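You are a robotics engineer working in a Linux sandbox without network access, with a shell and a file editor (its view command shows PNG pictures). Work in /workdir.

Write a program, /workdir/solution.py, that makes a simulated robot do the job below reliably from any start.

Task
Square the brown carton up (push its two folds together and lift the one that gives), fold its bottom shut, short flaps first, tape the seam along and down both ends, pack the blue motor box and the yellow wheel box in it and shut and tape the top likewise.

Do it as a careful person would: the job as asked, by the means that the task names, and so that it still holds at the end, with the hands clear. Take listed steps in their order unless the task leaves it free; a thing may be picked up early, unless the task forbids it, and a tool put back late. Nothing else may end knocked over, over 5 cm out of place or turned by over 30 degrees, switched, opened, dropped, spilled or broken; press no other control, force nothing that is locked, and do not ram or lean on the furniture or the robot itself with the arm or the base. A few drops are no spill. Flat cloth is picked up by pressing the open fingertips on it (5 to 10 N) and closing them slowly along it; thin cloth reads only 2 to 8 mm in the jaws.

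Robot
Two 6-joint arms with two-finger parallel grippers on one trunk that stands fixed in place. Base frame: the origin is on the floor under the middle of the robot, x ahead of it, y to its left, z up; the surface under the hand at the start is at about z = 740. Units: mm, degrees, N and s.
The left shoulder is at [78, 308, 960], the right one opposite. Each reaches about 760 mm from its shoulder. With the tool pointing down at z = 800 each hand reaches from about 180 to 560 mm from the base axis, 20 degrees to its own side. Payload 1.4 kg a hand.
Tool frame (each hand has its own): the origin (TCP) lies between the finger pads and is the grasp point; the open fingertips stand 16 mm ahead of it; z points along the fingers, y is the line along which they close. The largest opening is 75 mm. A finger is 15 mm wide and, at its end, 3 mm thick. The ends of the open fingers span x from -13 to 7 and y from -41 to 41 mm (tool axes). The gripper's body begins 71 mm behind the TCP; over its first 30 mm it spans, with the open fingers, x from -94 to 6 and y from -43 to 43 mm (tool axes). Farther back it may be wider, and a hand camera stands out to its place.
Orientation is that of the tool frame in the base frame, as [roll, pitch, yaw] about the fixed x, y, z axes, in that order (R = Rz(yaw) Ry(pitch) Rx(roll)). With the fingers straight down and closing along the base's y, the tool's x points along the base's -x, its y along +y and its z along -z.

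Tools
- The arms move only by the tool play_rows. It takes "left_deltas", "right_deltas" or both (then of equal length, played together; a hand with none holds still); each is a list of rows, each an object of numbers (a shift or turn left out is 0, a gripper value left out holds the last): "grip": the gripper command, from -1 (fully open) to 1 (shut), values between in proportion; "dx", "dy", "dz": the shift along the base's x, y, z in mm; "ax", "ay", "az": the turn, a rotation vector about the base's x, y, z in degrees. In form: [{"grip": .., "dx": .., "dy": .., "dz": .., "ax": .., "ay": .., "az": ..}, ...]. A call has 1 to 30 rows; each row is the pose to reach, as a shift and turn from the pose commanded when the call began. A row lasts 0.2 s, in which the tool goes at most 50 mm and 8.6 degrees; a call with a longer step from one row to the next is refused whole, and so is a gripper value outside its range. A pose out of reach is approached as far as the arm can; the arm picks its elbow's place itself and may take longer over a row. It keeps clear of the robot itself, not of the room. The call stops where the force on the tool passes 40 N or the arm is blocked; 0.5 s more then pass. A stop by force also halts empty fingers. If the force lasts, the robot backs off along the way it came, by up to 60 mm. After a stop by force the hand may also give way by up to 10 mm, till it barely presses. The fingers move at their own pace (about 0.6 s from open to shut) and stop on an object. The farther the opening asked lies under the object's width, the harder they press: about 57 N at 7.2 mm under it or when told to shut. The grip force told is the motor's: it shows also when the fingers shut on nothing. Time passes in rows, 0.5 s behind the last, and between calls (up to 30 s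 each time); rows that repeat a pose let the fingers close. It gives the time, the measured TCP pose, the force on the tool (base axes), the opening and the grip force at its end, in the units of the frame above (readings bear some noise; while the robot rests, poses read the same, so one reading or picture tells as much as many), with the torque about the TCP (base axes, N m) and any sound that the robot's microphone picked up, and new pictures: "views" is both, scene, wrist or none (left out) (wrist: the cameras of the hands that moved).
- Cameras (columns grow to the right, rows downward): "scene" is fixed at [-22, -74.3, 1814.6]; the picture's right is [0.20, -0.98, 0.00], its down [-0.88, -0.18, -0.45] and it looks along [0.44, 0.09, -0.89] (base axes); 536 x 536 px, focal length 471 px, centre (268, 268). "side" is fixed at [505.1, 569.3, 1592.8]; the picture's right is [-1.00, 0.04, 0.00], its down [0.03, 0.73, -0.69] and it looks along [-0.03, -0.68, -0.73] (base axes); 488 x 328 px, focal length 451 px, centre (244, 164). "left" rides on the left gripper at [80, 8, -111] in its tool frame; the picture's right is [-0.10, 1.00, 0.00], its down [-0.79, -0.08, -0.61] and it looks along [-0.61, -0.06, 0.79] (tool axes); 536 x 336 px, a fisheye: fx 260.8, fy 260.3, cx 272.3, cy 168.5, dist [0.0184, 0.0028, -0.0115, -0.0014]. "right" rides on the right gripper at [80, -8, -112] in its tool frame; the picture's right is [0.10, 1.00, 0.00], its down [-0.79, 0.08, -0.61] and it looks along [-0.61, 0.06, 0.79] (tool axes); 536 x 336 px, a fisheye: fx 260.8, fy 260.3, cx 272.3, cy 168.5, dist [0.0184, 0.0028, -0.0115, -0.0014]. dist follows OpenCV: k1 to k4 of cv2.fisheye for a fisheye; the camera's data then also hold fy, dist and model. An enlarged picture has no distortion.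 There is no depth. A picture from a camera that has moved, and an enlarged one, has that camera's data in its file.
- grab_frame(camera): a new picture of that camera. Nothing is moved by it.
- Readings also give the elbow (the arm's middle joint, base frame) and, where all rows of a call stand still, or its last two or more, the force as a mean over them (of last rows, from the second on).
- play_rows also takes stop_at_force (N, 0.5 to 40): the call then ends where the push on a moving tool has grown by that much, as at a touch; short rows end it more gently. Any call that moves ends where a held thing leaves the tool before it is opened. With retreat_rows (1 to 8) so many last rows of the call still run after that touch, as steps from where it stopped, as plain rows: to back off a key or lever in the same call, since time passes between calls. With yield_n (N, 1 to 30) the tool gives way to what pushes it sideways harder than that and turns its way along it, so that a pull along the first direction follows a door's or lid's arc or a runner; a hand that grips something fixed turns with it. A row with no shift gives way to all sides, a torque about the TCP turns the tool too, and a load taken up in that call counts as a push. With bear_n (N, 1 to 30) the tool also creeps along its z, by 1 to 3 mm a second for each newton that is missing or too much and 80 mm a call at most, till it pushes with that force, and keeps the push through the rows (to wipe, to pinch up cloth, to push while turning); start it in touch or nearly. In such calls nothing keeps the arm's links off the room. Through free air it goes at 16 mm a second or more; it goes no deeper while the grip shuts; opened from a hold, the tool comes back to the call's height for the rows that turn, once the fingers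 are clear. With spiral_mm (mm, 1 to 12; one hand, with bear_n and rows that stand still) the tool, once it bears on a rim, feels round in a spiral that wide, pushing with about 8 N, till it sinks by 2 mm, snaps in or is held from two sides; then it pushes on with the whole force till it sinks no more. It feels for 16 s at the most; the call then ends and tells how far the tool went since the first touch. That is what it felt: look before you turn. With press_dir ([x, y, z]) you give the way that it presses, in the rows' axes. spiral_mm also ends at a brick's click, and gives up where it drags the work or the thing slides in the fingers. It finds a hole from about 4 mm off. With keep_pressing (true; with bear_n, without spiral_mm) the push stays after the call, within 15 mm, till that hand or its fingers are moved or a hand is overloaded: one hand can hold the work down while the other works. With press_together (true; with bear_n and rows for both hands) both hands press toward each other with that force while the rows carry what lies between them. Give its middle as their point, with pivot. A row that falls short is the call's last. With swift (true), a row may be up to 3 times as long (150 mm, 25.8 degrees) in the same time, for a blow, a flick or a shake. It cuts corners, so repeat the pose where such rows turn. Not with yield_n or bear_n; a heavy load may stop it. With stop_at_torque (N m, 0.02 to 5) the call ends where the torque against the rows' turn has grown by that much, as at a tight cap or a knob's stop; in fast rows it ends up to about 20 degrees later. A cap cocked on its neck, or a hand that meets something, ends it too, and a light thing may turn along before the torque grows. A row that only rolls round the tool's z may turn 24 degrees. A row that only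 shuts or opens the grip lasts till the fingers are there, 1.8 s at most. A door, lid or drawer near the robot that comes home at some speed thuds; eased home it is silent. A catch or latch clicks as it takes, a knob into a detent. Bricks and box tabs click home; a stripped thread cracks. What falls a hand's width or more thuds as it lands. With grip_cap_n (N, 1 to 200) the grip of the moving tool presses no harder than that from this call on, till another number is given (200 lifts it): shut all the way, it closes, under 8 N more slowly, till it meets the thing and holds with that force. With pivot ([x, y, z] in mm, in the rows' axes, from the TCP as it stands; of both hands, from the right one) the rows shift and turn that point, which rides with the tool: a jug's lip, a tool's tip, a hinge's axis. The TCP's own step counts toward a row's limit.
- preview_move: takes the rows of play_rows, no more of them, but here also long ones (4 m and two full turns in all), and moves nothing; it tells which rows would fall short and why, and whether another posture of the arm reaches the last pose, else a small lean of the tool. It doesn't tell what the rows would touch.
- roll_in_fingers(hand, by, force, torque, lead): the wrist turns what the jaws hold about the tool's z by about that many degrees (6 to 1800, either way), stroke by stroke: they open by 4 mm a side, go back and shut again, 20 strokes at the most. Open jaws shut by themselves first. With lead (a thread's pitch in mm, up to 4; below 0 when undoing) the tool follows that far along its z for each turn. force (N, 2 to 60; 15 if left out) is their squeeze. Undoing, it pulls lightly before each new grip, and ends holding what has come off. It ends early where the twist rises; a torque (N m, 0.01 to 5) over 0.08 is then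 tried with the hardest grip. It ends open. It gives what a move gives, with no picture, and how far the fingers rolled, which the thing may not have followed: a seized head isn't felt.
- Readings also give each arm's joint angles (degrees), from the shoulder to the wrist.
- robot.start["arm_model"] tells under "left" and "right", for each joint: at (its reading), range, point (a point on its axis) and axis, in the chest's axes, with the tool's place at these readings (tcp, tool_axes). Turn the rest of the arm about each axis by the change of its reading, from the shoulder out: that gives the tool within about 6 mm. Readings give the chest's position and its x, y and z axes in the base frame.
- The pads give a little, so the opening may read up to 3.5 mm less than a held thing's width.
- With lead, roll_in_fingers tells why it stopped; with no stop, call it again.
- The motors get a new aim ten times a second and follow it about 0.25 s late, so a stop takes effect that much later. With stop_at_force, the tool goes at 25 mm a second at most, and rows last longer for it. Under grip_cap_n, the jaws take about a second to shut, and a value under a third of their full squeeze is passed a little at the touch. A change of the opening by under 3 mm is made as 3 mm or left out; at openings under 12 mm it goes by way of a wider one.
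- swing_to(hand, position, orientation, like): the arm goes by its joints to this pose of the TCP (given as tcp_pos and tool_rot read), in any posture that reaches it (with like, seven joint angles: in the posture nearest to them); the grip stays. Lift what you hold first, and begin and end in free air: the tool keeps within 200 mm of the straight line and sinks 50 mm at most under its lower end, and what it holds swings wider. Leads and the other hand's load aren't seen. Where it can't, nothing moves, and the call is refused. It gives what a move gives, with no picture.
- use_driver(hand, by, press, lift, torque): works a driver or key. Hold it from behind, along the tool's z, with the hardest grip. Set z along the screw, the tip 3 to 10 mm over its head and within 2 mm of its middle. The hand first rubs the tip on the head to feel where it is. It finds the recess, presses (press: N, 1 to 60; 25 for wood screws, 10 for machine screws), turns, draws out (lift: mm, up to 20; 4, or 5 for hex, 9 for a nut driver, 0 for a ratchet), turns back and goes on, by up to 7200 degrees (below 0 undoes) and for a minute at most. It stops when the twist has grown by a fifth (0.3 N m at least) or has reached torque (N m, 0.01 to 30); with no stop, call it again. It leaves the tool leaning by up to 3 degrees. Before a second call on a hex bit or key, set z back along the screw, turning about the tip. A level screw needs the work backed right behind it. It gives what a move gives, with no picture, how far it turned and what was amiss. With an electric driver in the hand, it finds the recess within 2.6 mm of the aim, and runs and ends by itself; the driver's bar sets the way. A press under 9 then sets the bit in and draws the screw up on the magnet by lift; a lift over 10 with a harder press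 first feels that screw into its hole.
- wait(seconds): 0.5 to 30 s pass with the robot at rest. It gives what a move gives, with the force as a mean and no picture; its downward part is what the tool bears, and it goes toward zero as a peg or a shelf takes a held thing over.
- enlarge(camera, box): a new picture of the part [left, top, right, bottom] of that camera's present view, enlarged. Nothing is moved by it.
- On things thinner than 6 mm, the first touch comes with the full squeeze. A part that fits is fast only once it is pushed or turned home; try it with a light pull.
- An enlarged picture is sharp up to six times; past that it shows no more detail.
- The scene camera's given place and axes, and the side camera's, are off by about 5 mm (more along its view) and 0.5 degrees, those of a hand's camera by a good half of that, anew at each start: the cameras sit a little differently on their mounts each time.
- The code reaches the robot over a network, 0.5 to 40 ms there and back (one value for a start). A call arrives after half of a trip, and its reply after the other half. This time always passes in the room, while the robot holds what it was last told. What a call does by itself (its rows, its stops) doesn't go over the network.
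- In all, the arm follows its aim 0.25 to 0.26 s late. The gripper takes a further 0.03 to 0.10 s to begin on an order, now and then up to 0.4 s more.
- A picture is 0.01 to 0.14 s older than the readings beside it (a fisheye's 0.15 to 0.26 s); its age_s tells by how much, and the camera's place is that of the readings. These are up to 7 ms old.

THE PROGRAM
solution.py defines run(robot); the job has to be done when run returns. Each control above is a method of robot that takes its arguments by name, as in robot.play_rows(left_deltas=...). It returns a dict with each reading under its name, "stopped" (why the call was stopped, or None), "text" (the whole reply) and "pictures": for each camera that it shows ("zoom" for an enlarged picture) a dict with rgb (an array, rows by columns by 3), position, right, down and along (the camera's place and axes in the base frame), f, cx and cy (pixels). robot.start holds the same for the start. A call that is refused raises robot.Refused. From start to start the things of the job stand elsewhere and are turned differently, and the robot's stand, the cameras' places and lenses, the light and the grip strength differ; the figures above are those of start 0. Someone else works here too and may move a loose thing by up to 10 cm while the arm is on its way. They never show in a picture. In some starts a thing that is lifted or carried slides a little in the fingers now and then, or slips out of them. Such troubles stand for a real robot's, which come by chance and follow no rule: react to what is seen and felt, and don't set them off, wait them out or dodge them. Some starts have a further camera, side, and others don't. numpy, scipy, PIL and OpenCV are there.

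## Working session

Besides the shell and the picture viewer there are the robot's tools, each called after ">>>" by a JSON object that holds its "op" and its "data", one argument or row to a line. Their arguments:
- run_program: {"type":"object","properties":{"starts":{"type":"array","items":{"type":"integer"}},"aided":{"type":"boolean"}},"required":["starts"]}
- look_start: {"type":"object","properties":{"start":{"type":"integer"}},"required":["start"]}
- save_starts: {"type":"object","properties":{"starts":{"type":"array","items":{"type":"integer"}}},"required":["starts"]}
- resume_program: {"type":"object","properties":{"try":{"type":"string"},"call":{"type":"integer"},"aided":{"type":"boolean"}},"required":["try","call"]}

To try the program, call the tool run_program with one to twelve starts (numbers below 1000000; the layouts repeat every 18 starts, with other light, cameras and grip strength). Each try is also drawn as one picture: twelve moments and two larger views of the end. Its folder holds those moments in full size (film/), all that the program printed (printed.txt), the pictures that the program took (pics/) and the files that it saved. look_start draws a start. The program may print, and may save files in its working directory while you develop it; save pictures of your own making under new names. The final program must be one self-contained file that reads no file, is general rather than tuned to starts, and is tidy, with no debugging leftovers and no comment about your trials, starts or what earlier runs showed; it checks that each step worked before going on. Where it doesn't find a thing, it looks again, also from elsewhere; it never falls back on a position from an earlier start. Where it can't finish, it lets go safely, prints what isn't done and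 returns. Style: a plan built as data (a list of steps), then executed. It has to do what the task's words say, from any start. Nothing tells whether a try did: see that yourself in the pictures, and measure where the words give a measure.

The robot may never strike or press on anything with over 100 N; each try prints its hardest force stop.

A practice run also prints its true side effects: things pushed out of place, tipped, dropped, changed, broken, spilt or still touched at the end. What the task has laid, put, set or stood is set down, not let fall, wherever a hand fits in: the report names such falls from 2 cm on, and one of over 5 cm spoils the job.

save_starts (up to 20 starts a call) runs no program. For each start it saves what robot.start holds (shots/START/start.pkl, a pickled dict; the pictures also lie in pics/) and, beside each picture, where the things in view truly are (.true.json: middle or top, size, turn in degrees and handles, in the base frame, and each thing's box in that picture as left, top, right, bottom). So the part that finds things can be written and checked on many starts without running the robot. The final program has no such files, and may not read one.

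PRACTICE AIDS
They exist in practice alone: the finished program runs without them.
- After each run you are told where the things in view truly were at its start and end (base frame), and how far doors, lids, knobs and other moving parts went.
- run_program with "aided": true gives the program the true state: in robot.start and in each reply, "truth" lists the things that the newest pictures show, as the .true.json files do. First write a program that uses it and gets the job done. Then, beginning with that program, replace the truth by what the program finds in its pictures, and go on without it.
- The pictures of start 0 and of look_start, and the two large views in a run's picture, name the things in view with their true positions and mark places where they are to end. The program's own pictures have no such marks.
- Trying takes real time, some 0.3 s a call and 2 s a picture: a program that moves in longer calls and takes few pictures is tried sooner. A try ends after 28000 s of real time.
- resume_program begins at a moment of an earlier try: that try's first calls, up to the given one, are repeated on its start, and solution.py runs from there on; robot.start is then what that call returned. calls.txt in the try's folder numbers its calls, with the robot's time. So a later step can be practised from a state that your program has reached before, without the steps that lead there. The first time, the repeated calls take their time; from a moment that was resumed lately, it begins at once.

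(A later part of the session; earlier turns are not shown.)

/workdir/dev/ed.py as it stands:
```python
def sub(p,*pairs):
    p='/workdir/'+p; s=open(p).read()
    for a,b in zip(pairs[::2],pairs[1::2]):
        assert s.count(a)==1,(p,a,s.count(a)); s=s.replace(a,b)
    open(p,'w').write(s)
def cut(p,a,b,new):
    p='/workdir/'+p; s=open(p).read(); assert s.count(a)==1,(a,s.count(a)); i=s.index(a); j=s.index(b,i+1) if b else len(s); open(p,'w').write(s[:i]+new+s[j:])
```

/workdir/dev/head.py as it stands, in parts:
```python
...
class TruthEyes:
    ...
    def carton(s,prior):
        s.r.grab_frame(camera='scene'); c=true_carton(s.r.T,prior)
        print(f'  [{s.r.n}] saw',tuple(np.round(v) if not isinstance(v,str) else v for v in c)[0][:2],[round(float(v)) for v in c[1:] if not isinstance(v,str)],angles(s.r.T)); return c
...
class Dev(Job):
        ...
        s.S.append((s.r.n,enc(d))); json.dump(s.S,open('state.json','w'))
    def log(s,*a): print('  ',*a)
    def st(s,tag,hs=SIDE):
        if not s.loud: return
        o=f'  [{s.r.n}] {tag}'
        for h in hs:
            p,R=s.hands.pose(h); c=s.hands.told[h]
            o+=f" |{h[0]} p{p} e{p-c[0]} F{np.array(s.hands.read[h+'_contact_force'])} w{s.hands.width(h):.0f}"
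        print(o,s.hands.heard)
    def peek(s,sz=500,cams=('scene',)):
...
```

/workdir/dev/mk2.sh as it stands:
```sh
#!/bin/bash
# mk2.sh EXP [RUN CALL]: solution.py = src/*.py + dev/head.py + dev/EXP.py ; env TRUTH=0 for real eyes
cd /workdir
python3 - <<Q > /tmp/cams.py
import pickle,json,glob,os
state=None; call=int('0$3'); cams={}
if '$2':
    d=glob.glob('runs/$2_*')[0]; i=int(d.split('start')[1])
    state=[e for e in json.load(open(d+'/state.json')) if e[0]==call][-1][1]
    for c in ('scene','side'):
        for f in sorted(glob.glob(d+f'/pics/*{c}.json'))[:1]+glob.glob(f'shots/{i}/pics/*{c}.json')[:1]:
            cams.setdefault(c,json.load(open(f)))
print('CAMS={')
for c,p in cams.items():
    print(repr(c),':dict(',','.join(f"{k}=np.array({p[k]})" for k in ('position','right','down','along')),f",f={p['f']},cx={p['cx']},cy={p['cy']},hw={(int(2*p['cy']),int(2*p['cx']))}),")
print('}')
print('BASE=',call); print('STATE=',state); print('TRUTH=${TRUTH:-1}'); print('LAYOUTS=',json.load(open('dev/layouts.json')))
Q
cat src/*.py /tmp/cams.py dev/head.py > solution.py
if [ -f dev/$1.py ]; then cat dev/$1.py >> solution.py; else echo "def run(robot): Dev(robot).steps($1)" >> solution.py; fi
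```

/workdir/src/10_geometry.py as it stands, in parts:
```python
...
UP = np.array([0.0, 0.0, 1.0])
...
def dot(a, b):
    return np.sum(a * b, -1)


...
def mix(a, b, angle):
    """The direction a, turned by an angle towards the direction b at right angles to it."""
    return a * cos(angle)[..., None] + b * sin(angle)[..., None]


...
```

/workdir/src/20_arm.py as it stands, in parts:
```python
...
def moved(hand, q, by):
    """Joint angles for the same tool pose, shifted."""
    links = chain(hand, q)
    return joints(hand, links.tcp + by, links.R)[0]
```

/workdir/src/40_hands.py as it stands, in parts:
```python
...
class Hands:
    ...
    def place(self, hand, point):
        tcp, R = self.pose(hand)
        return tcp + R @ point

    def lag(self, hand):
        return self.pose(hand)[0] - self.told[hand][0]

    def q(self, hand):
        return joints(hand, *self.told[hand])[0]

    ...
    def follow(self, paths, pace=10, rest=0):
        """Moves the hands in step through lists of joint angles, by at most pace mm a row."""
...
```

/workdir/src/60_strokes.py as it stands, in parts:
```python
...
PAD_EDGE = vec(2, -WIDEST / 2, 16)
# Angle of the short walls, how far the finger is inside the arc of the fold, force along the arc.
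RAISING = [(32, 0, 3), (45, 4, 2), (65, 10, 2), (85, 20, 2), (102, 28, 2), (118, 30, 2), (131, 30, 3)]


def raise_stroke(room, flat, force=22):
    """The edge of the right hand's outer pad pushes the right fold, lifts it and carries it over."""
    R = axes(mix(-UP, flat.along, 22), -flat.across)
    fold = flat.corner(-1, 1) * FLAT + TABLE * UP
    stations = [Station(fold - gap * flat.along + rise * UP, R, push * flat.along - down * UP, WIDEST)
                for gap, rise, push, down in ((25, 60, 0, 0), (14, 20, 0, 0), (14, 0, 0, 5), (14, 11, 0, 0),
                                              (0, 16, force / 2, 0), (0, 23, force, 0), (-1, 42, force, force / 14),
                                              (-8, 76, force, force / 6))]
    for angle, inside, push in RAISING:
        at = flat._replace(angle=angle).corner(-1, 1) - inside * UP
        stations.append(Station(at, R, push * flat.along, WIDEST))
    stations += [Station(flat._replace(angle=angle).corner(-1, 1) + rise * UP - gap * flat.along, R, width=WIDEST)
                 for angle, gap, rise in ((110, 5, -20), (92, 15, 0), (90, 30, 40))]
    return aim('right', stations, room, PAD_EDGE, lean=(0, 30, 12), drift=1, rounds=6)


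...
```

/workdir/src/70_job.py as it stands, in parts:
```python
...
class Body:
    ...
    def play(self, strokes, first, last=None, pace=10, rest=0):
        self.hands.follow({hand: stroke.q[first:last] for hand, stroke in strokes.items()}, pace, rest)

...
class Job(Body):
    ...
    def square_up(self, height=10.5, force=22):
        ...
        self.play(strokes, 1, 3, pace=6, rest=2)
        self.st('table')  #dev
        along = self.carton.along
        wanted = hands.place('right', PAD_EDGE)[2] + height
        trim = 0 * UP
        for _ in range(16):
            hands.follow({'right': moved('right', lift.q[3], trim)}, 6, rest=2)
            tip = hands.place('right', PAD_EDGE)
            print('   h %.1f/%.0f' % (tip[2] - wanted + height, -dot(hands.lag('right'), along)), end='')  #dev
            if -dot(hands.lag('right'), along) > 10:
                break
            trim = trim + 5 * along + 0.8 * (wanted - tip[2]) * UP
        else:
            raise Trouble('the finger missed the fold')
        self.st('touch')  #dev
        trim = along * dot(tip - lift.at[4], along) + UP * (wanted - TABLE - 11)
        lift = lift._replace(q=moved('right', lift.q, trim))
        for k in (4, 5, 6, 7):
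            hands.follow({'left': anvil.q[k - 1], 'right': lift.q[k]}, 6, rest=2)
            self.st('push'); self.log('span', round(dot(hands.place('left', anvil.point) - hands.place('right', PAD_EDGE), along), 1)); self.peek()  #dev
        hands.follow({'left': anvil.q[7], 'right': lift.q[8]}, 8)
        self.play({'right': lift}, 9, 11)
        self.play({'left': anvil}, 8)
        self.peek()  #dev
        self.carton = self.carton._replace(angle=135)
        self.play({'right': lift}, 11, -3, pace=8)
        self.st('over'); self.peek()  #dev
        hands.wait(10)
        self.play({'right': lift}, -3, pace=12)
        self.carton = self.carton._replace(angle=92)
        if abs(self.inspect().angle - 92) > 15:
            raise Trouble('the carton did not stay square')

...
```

>>> {"op": "resume_program", "data": {
  "try": "055_start9",
  "call": 19,
  "aided": true
}}

```text
start 9: the program ran to its end; ended at 118 s after 37 calls; force stops 0; side effects: none; picture: runs/056_start9/film.png
truly, at the start (base frame, mm): blue motor box middle [545.0, 365.0, 764.0], turned -132.0 degrees; brown carton inside top [385.0, 85.0, 828.0], turned -90.0 degrees; yellow wheel box middle [311.0, 380.0, 760.0], turned 75.0 degrees; red tape gun middle [454.0, -346.0, 769.0], turned 10.0 degrees; brown carton right bottom flap middle [340.0, -120.0, 745.0], turned to -0.0 degrees (shut 90.0, open 0.0); brown carton right wall middle [430.0, -120.0, 745.0], turned to 2.0 degrees (shut 90.0, open 0.0); brown carton back bottom flap middle [336.0, -85.0, 752.0], turned to 0.0 degrees (shut 90.0, open 0.0); brown carton back wall middle [430.0, -85.0, 752.0], turned to 178.0 degrees (shut 90.0, open 0.0); brown carton right top flap middle [520.0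, -120.0, 745.0], turned to -0.0 degrees (shut 90.0, open 0.0); brown carton back top flap middle [524.0, -85.0, 752.0], turned to 0.0 degrees (shut 90.0, open 0.0)
truly, at the end (base frame, mm): brown carton middle [428.0, 183.0, 742.0], turned -82.0 degrees; blue motor box middle [545.0, 366.0, 764.0], turned -132.0 degrees; brown carton inside top [384.0, 177.0, 828.0], turned -82.0 degrees; yellow wheel box middle [311.0, 380.0, 760.0], turned 75.0 degrees; brown carton left bottom flap middle [334.0, 208.0, 766.0], turned to -0.0 degrees (shut 90.0, open 0.0); brown carton left wall middle [423.0, 220.0, 766.0], turned to 13.7 degrees (shut 90.0, open 0.0); brown carton front bottom flap middle [335.0, 170.0, 742.0], turned to 0.7 degrees (shut 90.0, open 0.0); brown carton left top flap middle [512.0, 233.0, 766.0], turned to -0.4 degrees (shut 90.0, open 0.0); red tape gun middle [454.0, -346.0, 769.0], turned 10.0 degrees; brown carton front top flap middle [521.0, 195.0, 742.0], turned to 0.2 degrees (shut 90.0, open 0.0); brown carton back bottom flap middle [357.0, 7.0, 786.0], turned to 0.3 degrees (shut 90.0, open 0.0); brown carton back wall middle [450.0, 19.0, 786.0], turned to 166.3 degrees (shut 90.0, open 0.0); brown carton right bottom flap middle [366.0, -30.0, 762.0], turned to 0.4 degrees (shut 90.0, open 0.0)
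truly, parts that move: brown carton right bottom flap turns from 90 (shut) to 0 (open) degrees: -0 at the start, -0.1 to 0.4 on the way, 0.4 at the end; brown carton right wall turns from 90 (shut) to 0 (open) degrees: 2 at the start, 2 to 59.4 on the way, 13.7 at the end; brown carton back bottom flap turns from 90 (shut) to 0 (open) degrees: 0 at the start, 0 to 0.5 on the way, 0.3 at the end; brown carton back wall turns from 90 (shut) to 0 (open) degrees: 178 at the start, 120.6 to 178 on the way, 166.3 at the end; brown carton right top flap turns from 90 (shut) to 0 (open) degrees: -0 at the start, -0 to 0.4 on the way, 0.4 at the end; brown carton back top flap turns from 90 (shut) to 0 (open) degrees: 0 at the start, 0 to 0.1 on the way, 0.1 at the end; brown carton left bottom flap turns from 90 (shut) to 0 (open) degrees: 0 at the start, 0 to 0 on the way, -0 at the end; brown carton front bottom flap turns from 90 (shut) to 0 (open) degrees: 0 at the start, 0 to 0.7 on the way, 0.7 at the end
[19] 3 square the carton up
   margins {'l': (24, 2), 'r': (20, 3)}
  [25] table |l p[412. 253. 754.] e[ 0. -4. 13.] F[-1.  7. 20.] w0 |r p[ 454. -170.  768.] e[0. 1. 5.] F[4. 0. 8.] w75 
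   h 10.8/-0   h 10.8/-1   h 11.2/-1   h 11.2/-0   h 10.0/1   h 10.2/1   h 10.7/1   h 10.0/1   h 9.9/4   h 9.5/8   h 9.3/11  [36] touch |l p[412. 253. 754.] e[ 0. -3. 13.] F[ 0.  7. 20.] w0 |r p[ 450. -130.  776.] e[  1. -11.  -5.] F[-3. -5.  0.] w75 
  [37] push |l p[411. 250. 755.] e[-1. 10.  8.] F[ 2. 16. 23.] w0 |r p[ 447. -130.  781.] e[ -0. -27. -15.] F[ 4. -8. -1.] w75 
   span 402.8
     x1 [422. 124.] 95 w 3/3 B 0/0/0/0 T 0/0/0/0 0
  [39] push |l p[410. 249. 755.] e[-2. 22.  2.] F[ 1. 21. 24.] w0 |r p[ 445. -126.  790.] e[  4. -49. -27.] F[  4. -20.  -0.] w75 
   span 396.9
     x2 [422. 125.] 95 w 5/5 B 0/0/0/0 T 0/0/0/0 0
  [41] push |l p[410. 249. 755.] e[-2. 22.  2.] F[-0. 21. 24.] w0 |r p[ 444. -123.  809.] e[  6. -47. -26.] F[  7. -17.   1.] w75 
   span 394.5
     x3 [422. 124.] 95 w 12/12 B 0/0/0/0 T 0/0/0/0 0
  [43] push |l p[410. 249. 755.] e[-2. 22.  2.] F[-0. 21. 24.] w0 |r p[ 442. -114.  842.] e[  6. -43. -23.] F[  1. -15.   4.] w75 
   span 384.7
     x4 [422. 124.] 95 w 24/24 B 0/0/0/0 T 0/0/0/0 0
     x5 [428. 183.] 98 w 13/13 B 0/0/0/0 T 0/0/0/0 0
  [49] over |l p[402. 332. 819.] e[-1.  0. -3.] F[ 1. -0. -1.] w0 |r p[416. 159. 875.] e[1. 0. 0.] F[7. 8. 0.] w75 
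     x6 [428. 183.] 98 w 13/13 B 0/0/0/0 T 0/0/0/0 0
  [55] saw [428. 183.] [98, 14] w 13/- B 0/0/0/0 T 0/-/0/-
TROUBLE the carton did not stay square ['Traceback (most recent call last):', '    try: getattr(s,f.__name__)(*a)', '  File "solution.py", line 1155, in square_up']
  [55] now |l p[271. 327. 990.] e[ 3.  0. -1.] F[1. 0. 1.] w0 |r p[ 234. -467.  983.] e[4. 1. 0.] F[ 3. -2.  2.] w75 
     x7 [428. 183.] 98 w 13/- B 0/0/0/0 T 0/-/0/- 0
```

```bash
cd /workdir; python3 - <<'E'
exec(open('/workdir/dev/ed.py').read())
cut('src/70_job.py',"        for k in (4, 5, 6, 7):","        self.st('over')",'''        hands.follow({'left': anvil.q[3:7], 'right': lift.q[4:8]}, 6, rest=2)
        self.st('push'); self.log('span', round(dot(hands.place('left', anvil.point) - hands.place('right', PAD_EDGE), along), 1)); self.peek()  #dev
        hands.follow({'left': anvil.q[7], 'right': lift.q[8]}, 8)
        for k in range(9, 13):
            self.play({'right': lift}, k, k + 1, pace=8)
            self.st('arc', ['right']); self.peek()  #dev
        self.play({'left': anvil}, 8)
        self.peek()  #dev
        self.carton = self.carton._replace(angle=135)
        self.play({'right': lift}, 13, -3, pace=8)
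''')
E
bash dev/mk2.sh "15,loud=(3,4,5,6,7)" 055 19
```

```text
(no output)
```

>>> {"op": "resume_program", "data": {
  "try": "055_start9",
  "call": 19,
  "aided": true
}}

```text
start 9: the program ran to its end; ended at 775 s after 250 calls; force stops 0; side effects: none; picture: runs/057_start9/film.png
truly, at the start (base frame, mm): blue motor box middle [545.0, 365.0, 764.0], turned -132.0 degrees; brown carton inside top [385.0, 85.0, 828.0], turned -90.0 degrees; yellow wheel box middle [311.0, 380.0, 760.0], turned 75.0 degrees; red tape gun middle [454.0, -346.0, 769.0], turned 10.0 degrees; brown carton right bottom flap middle [340.0, -120.0, 745.0], turned to -0.0 degrees (shut 90.0, open 0.0); brown carton right wall middle [430.0, -120.0, 745.0], turned to 2.0 degrees (shut 90.0, open 0.0); brown carton back bottom flap middle [336.0, -85.0, 752.0], turned to 0.0 degrees (shut 90.0, open 0.0); brown carton back wall middle [430.0, -85.0, 752.0], turned to 178.0 degrees (shut 90.0, open 0.0); brown carton right top flap middle [520.0, -120.0, 745.0], turned to -0.0 degrees (shut 90.0, open 0.0); brown carton back top flap middle [524.0, -85.0, 752.0], turned to 0.0 degrees (shut 90.0, open 0.0)
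truly, at the end (base frame, mm): brown carton middle [505.0, 56.0, 792.0], turned -45.0 degrees; blue motor box middle [475.0, 36.0, 770.0], turned 142.0 degrees; brown carton inside top [444.0, -6.0, 748.0], turned -45.0 degrees; yellow wheel box middle [427.0, -9.0, 766.0], turned -44.0 degrees; brown carton left wall middle [359.0, 77.0, 792.0], turned to 88.0 degrees (shut 90.0, open 0.0); brown carton left top flap middle [391.0, 48.0, 839.0], turned to 90.0 degrees (shut 90.0, open 0.0); red tape gun middle [454.0, -353.0, 769.0], turned 10.0 degrees; brown carton left bottom flap middle [391.0, 48.0, 745.0], turned to 89.8 degrees (shut 90.0, open 0.0); brown carton front top flap middle [475.0, 25.0, 843.0], turned to 90.3 degrees (shut 90.0, open 0.0); brown carton back top flap middle [417.0, -41.0, 843.0], turned to 90.2 degrees (shut 90.0, open 0.0); brown carton front bottom flap middle [474.0, 25.0, 742.0], turned to 90.0 degrees (shut 90.0, open 0.0)
truly, parts that move: brown carton right bottom flap turns from 90 (shut) to 0 (open) degrees: -0 at the start, -0.1 to 153.1 on the way, 89.8 at the end; brown carton right wall turns from 90 (shut) to 0 (open) degrees: 2 at the start, 2 to 135.1 on the way, 88 at the end; brown carton back bottom flap turns from 90 (shut) to 0 (open) degrees: 0 at the start, -1.5 to 90.4 on the way, 90 at the end; brown carton back wall turns from 90 (shut) to 0 (open) degrees: 178 at the start, 45 to 178 on the way, 92 at the end; brown carton right top flap turns from 90 (shut) to 0 (open) degrees: -0 at the start, -0 to 154.7 on the way, 93.8 at the end; brown carton back top flap turns from 90 (shut) to 0 (open) degrees: 0 at the start, -1.4 to 90.4 on the way, 90.2 at the end; brown carton left bottom flap turns from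 90 (shut) to 0 (open) degrees: 0 at the start, 0 to 152.3 on the way, 89.8 at the end; brown carton left wall turns from 90 (shut) to 0 (open) degrees: 2 at the start, 2 to 135.1 on the way, 88 at the end
55.] e[ 14. -17.  -4.] F[ 2. -4. -4.] w22 
     x12 [434. -30.] 138 w 87/87 B 92/92/90/90 T 2/0/1/0 90
  [125] lid |l p[402.  -2. 931.] e[ 38. -35.  47.] F[-1. -0. 16.] w75 |r p[ 444.  -33. 1123.] e[ 7.  2. 15.] F[ 4. -0.  4.] w22 heard: rip, rip, rip, ripheard: rip
     x13 [434. -30.] 138 w 87/87 B 92/92/90/90 T 2/0/1/0 90
  [129] beside |l p[471.  38. 933.] e[ 18. -23.  39.] F[-0. -0. 19.] w0 |r p[ 444.  -33. 1123.] e[ 7.  2. 15.] F[ 2. -0.  3.] w22 heard: rip, rip, rip, ripheard: rip
     x14 [434. -30.] 138 w 87/87 B 92/92/90/90 T 2/0/1/0 90
  [132] near wall |l p[471.  38. 934.] e[ 18. -24.  39.] F[-0. -0. 19.] w0 |r p[ 259.  133. 1016.] e[-9. 14. -7.] F[-3.  4. -2.] w22 heard: rip, rip, rip, ripheard: ripheard: rip, rip, rip, rip, rip, ripheard: rip, rip, rip
     x15 [435. -29.] 138 w 87/87 B 92/92/90/90 T 2/0/0/1 90
  [135] cut |l p[471.  38. 934.] e[ 17. -23.  39.] F[-2. -0. 18.] w0 |r p[ 266.  112. 1104.] e[  0. -16. -35.] F[  2.  -8. -12.] w22 heard: rip, rip, rip, ripheard: ripheard: rip, rip, rip, rip, rip, ripheard: rip, rip, ripheard: snap
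     x16 [436. -28.] 138 w 87/87 B 92/92/90/90 T 2/0/0/2 90
  [146] saw [436. -28.] [138, 92, 90] w 87/- B 92/-/90/90 T 2/-/0/2
[146] 8 turn the carton over
   margins {'l': (14, 3), 'r': (11, 8)}
  [154] saw [452. -29.] [89, 93, 90] w 87/87 B 92/92/90/90 T 2/0/0/-
   margins {'l': (11, 8), 'r': (11, 6)}
  [165] saw [438. -12.] [86, 2, 0] w 87/87 B 90/-/-/90 T 2/1/0/1
[165] 9 pack the blue motor box
   margins {'l': (5, 24)}
   pack blue motor box ('left', 0, -8, -14, 0, 0)
   margins {'l': (1, 148)}
  [180] saw [438. -12.] [86, 2, 0] w 87/87 B 90/-/-/90 T 2/1/0/1
[180] 10 pack the yellow wheel box
   margins {'l': (14, 2)}
   pack yellow wheel box ('left', 180, 0, 0, 0, 0)
   margins {'l': (3, 38)}
  [192] saw [438. -12.] [86, 2, 0] w 87/87 B 90/-/-/90 T 2/1/0/1
[192] 11 fold the short top flaps
   margins {'l': (13, 3), 'r': (2, 28)}
  [203] saw [438. -12.] [86, 68, 0] w 87/87 B 89/-/-/90 T 68/-/0/1
[203] 12 fold the long top flaps
   margins {'l': (10, 7), 'r': (10, 9)}
  [211] saw [443.  -6.] [136, 68, 0] w 87/- B 89/-/90/- T 68/-/0/1
   margins {'l': (52, 1), 'r': (12, 4)}
   margins {'l': (11, 8)}
  [229] saw [444.  -6.] [135, 89, 53] w 87/- B 89/-/90/- T 88/-/52/53
[229] 13 tape the top
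   margins {'r': (22, 0)}
   margins {'l': (46, 1)}
   margins {'r': (23, 8)}
  [259] saw [444.  -6.] [135, 90, 90] w 88/- B 89/-/90/- T 90/-/90/90
[259] 14 put the tape gun back
   margins {'r': (12, 2)}
[269] end
```

View /workdir/runs/057_start9/film.png

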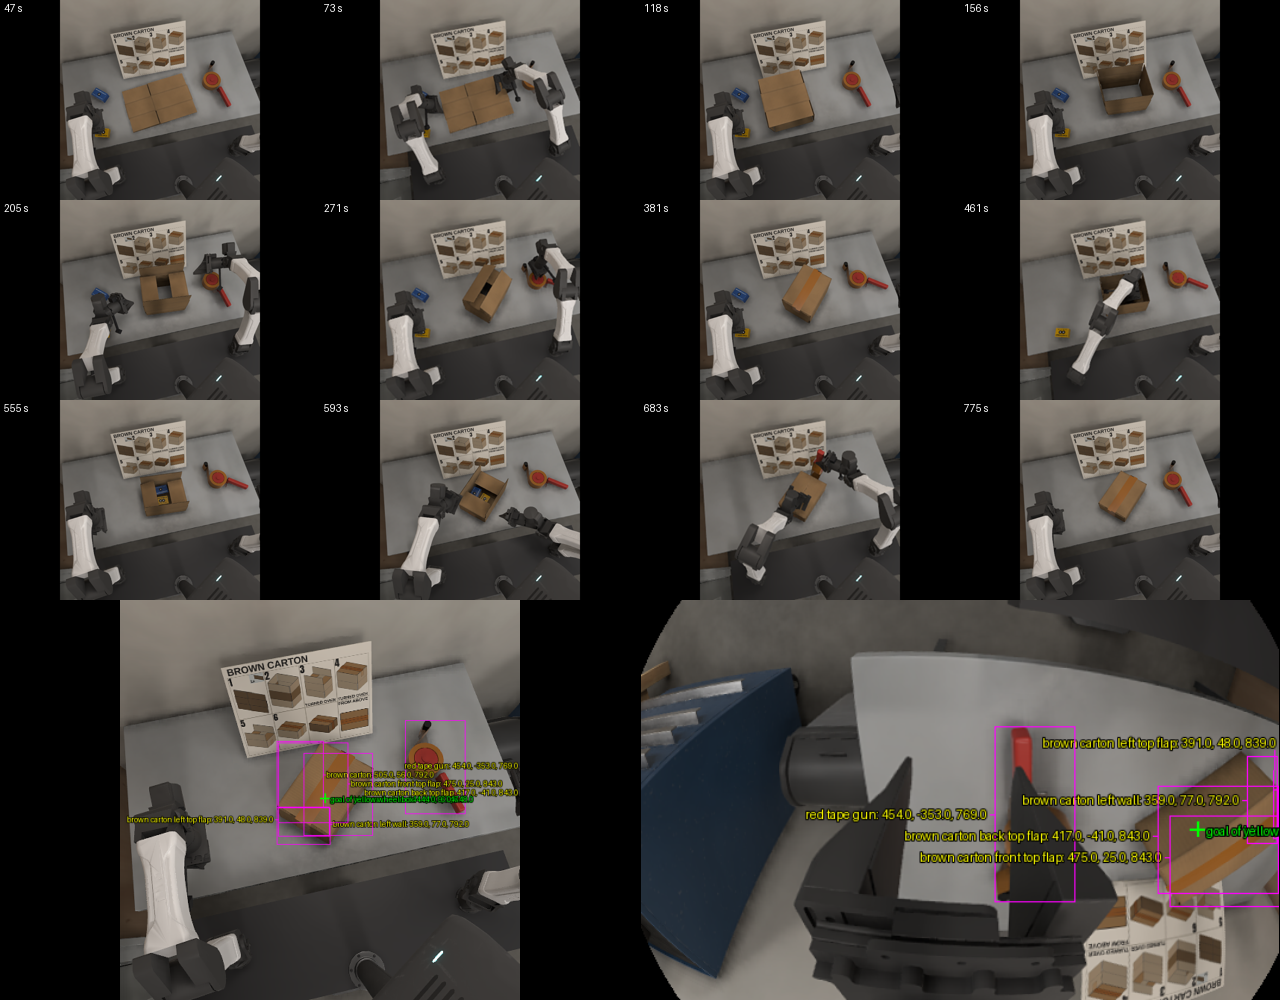

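```bash
cd /workdir; head -62 runs/057_start9/printed.txt | cut -c1-190
```

```text
[19] 3 square the carton up
   margins {'l': (24, 2), 'r': (20, 3)}
  [25] table |l p[412. 253. 754.] e[ 0. -4. 13.] F[-1.  7. 20.] w0 |r p[ 454. -170.  768.] e[0. 1. 5.] F[4. 0. 8.] w75 
   h 10.8/-0   h 10.8/-1   h 11.2/-1   h 11.2/-0   h 10.0/1   h 10.2/1   h 10.7/1   h 10.0/1   h 9.9/4   h 9.5/8   h 9.3/11  [36] touch |l p[412. 253. 754.] e[ 0. -3. 13.] F[ 0.  7. 20.] w0 
  [37] push |l p[409. 248. 754.] e[-3. 22.  2.] F[ 0. 23. 28.] w0 |r p[ 441. -114.  843.] e[  5. -44. -23.] F[  2. -15.   3.] w75 
   span 384.3
     x1 [422. 124.] 94 w 24/24 B 0/0/0/0 T 0/0/0/0 0
  [40] arc |r p[443. -90. 884.] e[  1. -13.  -6.] F[ 0. -5.  1.] w75 
     x2 [424. 124.] 95 w 41/41 B 0/0/0/0 T 0/0/0/0 0
  [42] arc |r p[439. -48. 916.] e[  2. -19.  -2.] F[ -5. -10.   7.] w75 
     x3 [424. 123.] 95 w 59/59 B 0/0/0/0 T 0/0/0/0 0
  [44] arc |r p[432.  31. 942.] e[ 1.  3. 18.] F[-2. -5. 23.] w74 
     x4 [424. 122.] 95 w 91/91 B 0/0/0/0 T 5/0/0/0 1
  [46] arc |r p[426.  78. 915.] e[ 1. -0.  2.] F[-3. -2.  2.] w75 
     x5 [423.  67.] 93 w 131/131 B 0/0/0/0 T 4/0/0/-1 5
     x6 [422.  67.] 93 w 126/126 B 0/0/0/0 T 2/0/0/-1 0
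  [50] over |l p[406. 333. 820.] e[ 2.  1. -1.] F[-0.  2. -1.] w0 |r p[419. 128. 886.] e[  3. -30.  12.] F[ -3. -15.  28.] w75 
     x7 [422.  91.] 94 w 135/135 B 0/0/0/0 T 2/0/0/-1 0
  [56] saw [422.  86.] [93, 93] w 93/93 B 0/0/0/0 T 2/-/0/-1
[56] 4 stand it with its bottom up
   margins {'l': (10, 13), 'r': (9, 10)}
  [62] hanging |l p[380. 228. 953.] e[-1.  3. -5.] F[-1.  3. -2.] w0 |r p[395. -48. 955.] e[ 1. -2. -3.] F[ 3. -4. -1.] w0 
     x8 [291.  78.] 93 w 91/91 B 0/0/0/0 T 2/0/0/-1 90
  [69] saw [444. -13.] [86, 0, 0] w 95/95 B 0/0/0/0 T 2/0/0/-
[69] 5 fold the short bottom flaps
   margins {'l': (2, 27), 'r': (2, 27)}
  [75] short |l p[431.  67. 898.] e[  0. -13.   2.] F[-2. -4. -0.] w40 |r p[421. -90. 897.] e[ 4. 14.  2.] F[-3.  0.  1.] w40 
     x9 [445. -14.] 86 w 91/91 B 151/150/-1/-1 T 2/0/0/0 90
  [81] saw [445. -14.] [86, 93, -1] w 89/89 B 92/93/0/-1 T 2/0/0/-
[81] 6 fold the long bottom flaps
   margins {'l': (12, 5), 'r': (10, 10)}
  [89] saw [436. -24.] [137, 92, -1] w 90/- B 92/-/0/-1 T 2/-/-/0
   margins {'l': (10, 12), 'r': (12, 4)}
  [94] long |l p[458.   6. 940.] e[ 7. -9. 15.] F[-1.  0.  9.] w0 |r p[410. -50. 941.] e[13. 11. 18.] F[-1. -2.  7.] w0 
     x10 [433. -31.] 138 w 88/88 B 92/92/90/90 T 2/0/2/0 90
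  [100] saw [434. -30.] [138, 92, 53] w 88/- B 92/-/53/53 T 2/-/1/0
[100] 7 tape the bottom
   margins {'r': (14, 2)}
  [105] boss |r p[ 487. -330.  809.] e[-1.  1.  4.] F[ 4. -1.  6.] w27 
   margins {'r': (24, 0)}
  [115] gun |r p[ 466. -446.  835.] e[-5. -6. -9.] F[ 2. -0. -6.] w22 
   margins {'l': (53, 1)}
  [118] steady |l p[401.  -1. 931.] e[ 38. -34.  47.] F[ 1. -1. 17.] w75 |r p[ 466. -446.  835.] e[-5. -6. -8.] F[ 0. -0. -5.] w22 
     x11 [434. -30.] 138 w 87/87 B 92/92/90/90 T 2/0/1/0 90
   margins {'r': (40, 9)}
  [122] far wall |l p[402.  -2. 931.] e[ 38. -35.  47.] F[-1. -0. 16.] w75 |r p[ 553. -133. 1055.] e[ 14. -17.  -4.] F[ 2. -4. -4.] w22 
     x12 [434. -30.] 138 w 87/87 B 92/92/90/90 T 2/0/1/0 90
  [125] lid |l p[402.  -2. 931.] e[ 38. -35.  47.] F[-1. -0. 16.] w75 |r p[ 444.  -33. 1123.] e[ 7.  2. 15.] F[ 4. -0.  4.] w22 heard: rip, rip, rip, ripheard: rip
     x13 [434. -30.] 138 w 87/87 B 92/92/90/90 T 2/0/1/0 90
  [129] beside |l p[471.  38. 933.] e[ 18. -23.  39.] F[-0. -0. 19.] w0 |r p[ 444.  -33. 1123.] e[ 7.  2. 15.] F[ 2. -0.  3.] w22 heard: rip, rip, rip, ripheard: rip
     x14 [434. -30.] 138 w 87/87 B 92/92/90/90 T 2/0/1/0 90
  [132] near wall |l p[471.  38. 934.] e[ 18. -24.  39.] F[-0. -0. 19.] w0 |r p[ 259.  133. 1016.] e[-9. 14. -7.] F[-3.  4. -2.] w22 heard: rip, rip, rip, ripheard: ripheard: rip, rip, rip, 
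     x15 [435. -29.] 138 w 87/87 B 92/92/90/90 T 2/0/0/1 90
  [135] cut |l p[471.  38. 934.] e[ 17. -23.  39.] F[-2. -0. 18.] w0 |r p[ 266.  112. 1104.] e[  0. -16. -35.] F[  2.  -8. -12.] w22 heard: rip, rip, rip, ripheard: ripheard: rip, rip, rip, 
     x16 [436. -28.] 138 w 87/87 B 92/92/90/90 T 2/0/0/2 90
  [146] saw [436. -28.] [138, 92, 90] w 87/- B 92/-/90/90 T 2/-/0/2
[146] 8 turn the carton over
   margins {'l': (14, 3), 'r': (11, 8)}
  [154] saw [452. -29.] [89, 93, 90] w 87/87 B 92/92/90/90 T 2/0/0/-
   margins {'l': (11, 8), 'r': (11, 6)}
  [165] saw [438. -12.] [86, 2, 0] w 87/87 B 90/-/-/90 T 2/1/0/1
[165] 9 pack the blue motor box
```

```bash
cd /workdir; python3 - <<'E'
exec(open('/workdir/dev/ed.py').read())
cut('src/60_strokes.py',"# Angle of the short walls, how far the finger is inside","def raise_stroke",'''# Angle of the short walls, how far the finger is inside the arc of the fold, force along the arc.
RAISING = [(32, 0, 4), (48, 0, 3), (64, 3, 2.5), (78, 8, 2), (90, 15, 2), (102, 22, 2), (113, 28, 1.5), (124, 30, 1.5),
           (134, 30, 2)]


''')
cut('src/70_job.py',"        for k in range(9, 13):","        self.st('over')",'''        relief = 0.0
        for k, (angle, _, _) in enumerate(RAISING[1:], 9):
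            spoke = mix(-along, UP, angle)
            hands.follow({'right': moved('right', lift.q[k], relief * UP)}, 8, rest=1)
            relief += max(dot(hands.lag('right'), spoke) - 4, 0)
            print('   %d:%.0f' % (angle, relief), end='')  #dev
            if angle == 102:
                self.play({'left': anvil}, 8)
        self.carton = self.carton._replace(angle=135)
''')
sub('src/70_job.py',"        self.play({'right': lift}, -3, pace=12)\n","        hands.follow({'right': moved('right', lift.q[-3:], relief * UP)}, 12)\n",
"        self.st('push'); self.log('span', round(dot(hands.place('left', anvil.point) - hands.place('right', PAD_EDGE), along), 1)); self.peek()  #dev\n","        self.log('span', round(dot(hands.place('left', anvil.point) - hands.place('right', PAD_EDGE), along), 1)); self.st('push'); self.peek()  #dev\n",
"            print('   h %.1f/%.0f' % (tip[2] - wanted + height, -dot(hands.lag('right'), along)), end='')  #dev\n","",
"        self.st('touch')  #dev\n","        self.log('h %.1f after %d' % (tip[2] - wanted + height, _))  #dev\n")
sub('dev/head.py',"    def log(s,*a): print('  ',*a)","""    def log(s,*a):
        if a[0]!='margins' or s.loud or min(m for m,c in a[1].values())<0: print('  ',*a)""")
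E
bash dev/mk2.sh "15"
```

```text
(no output)
```

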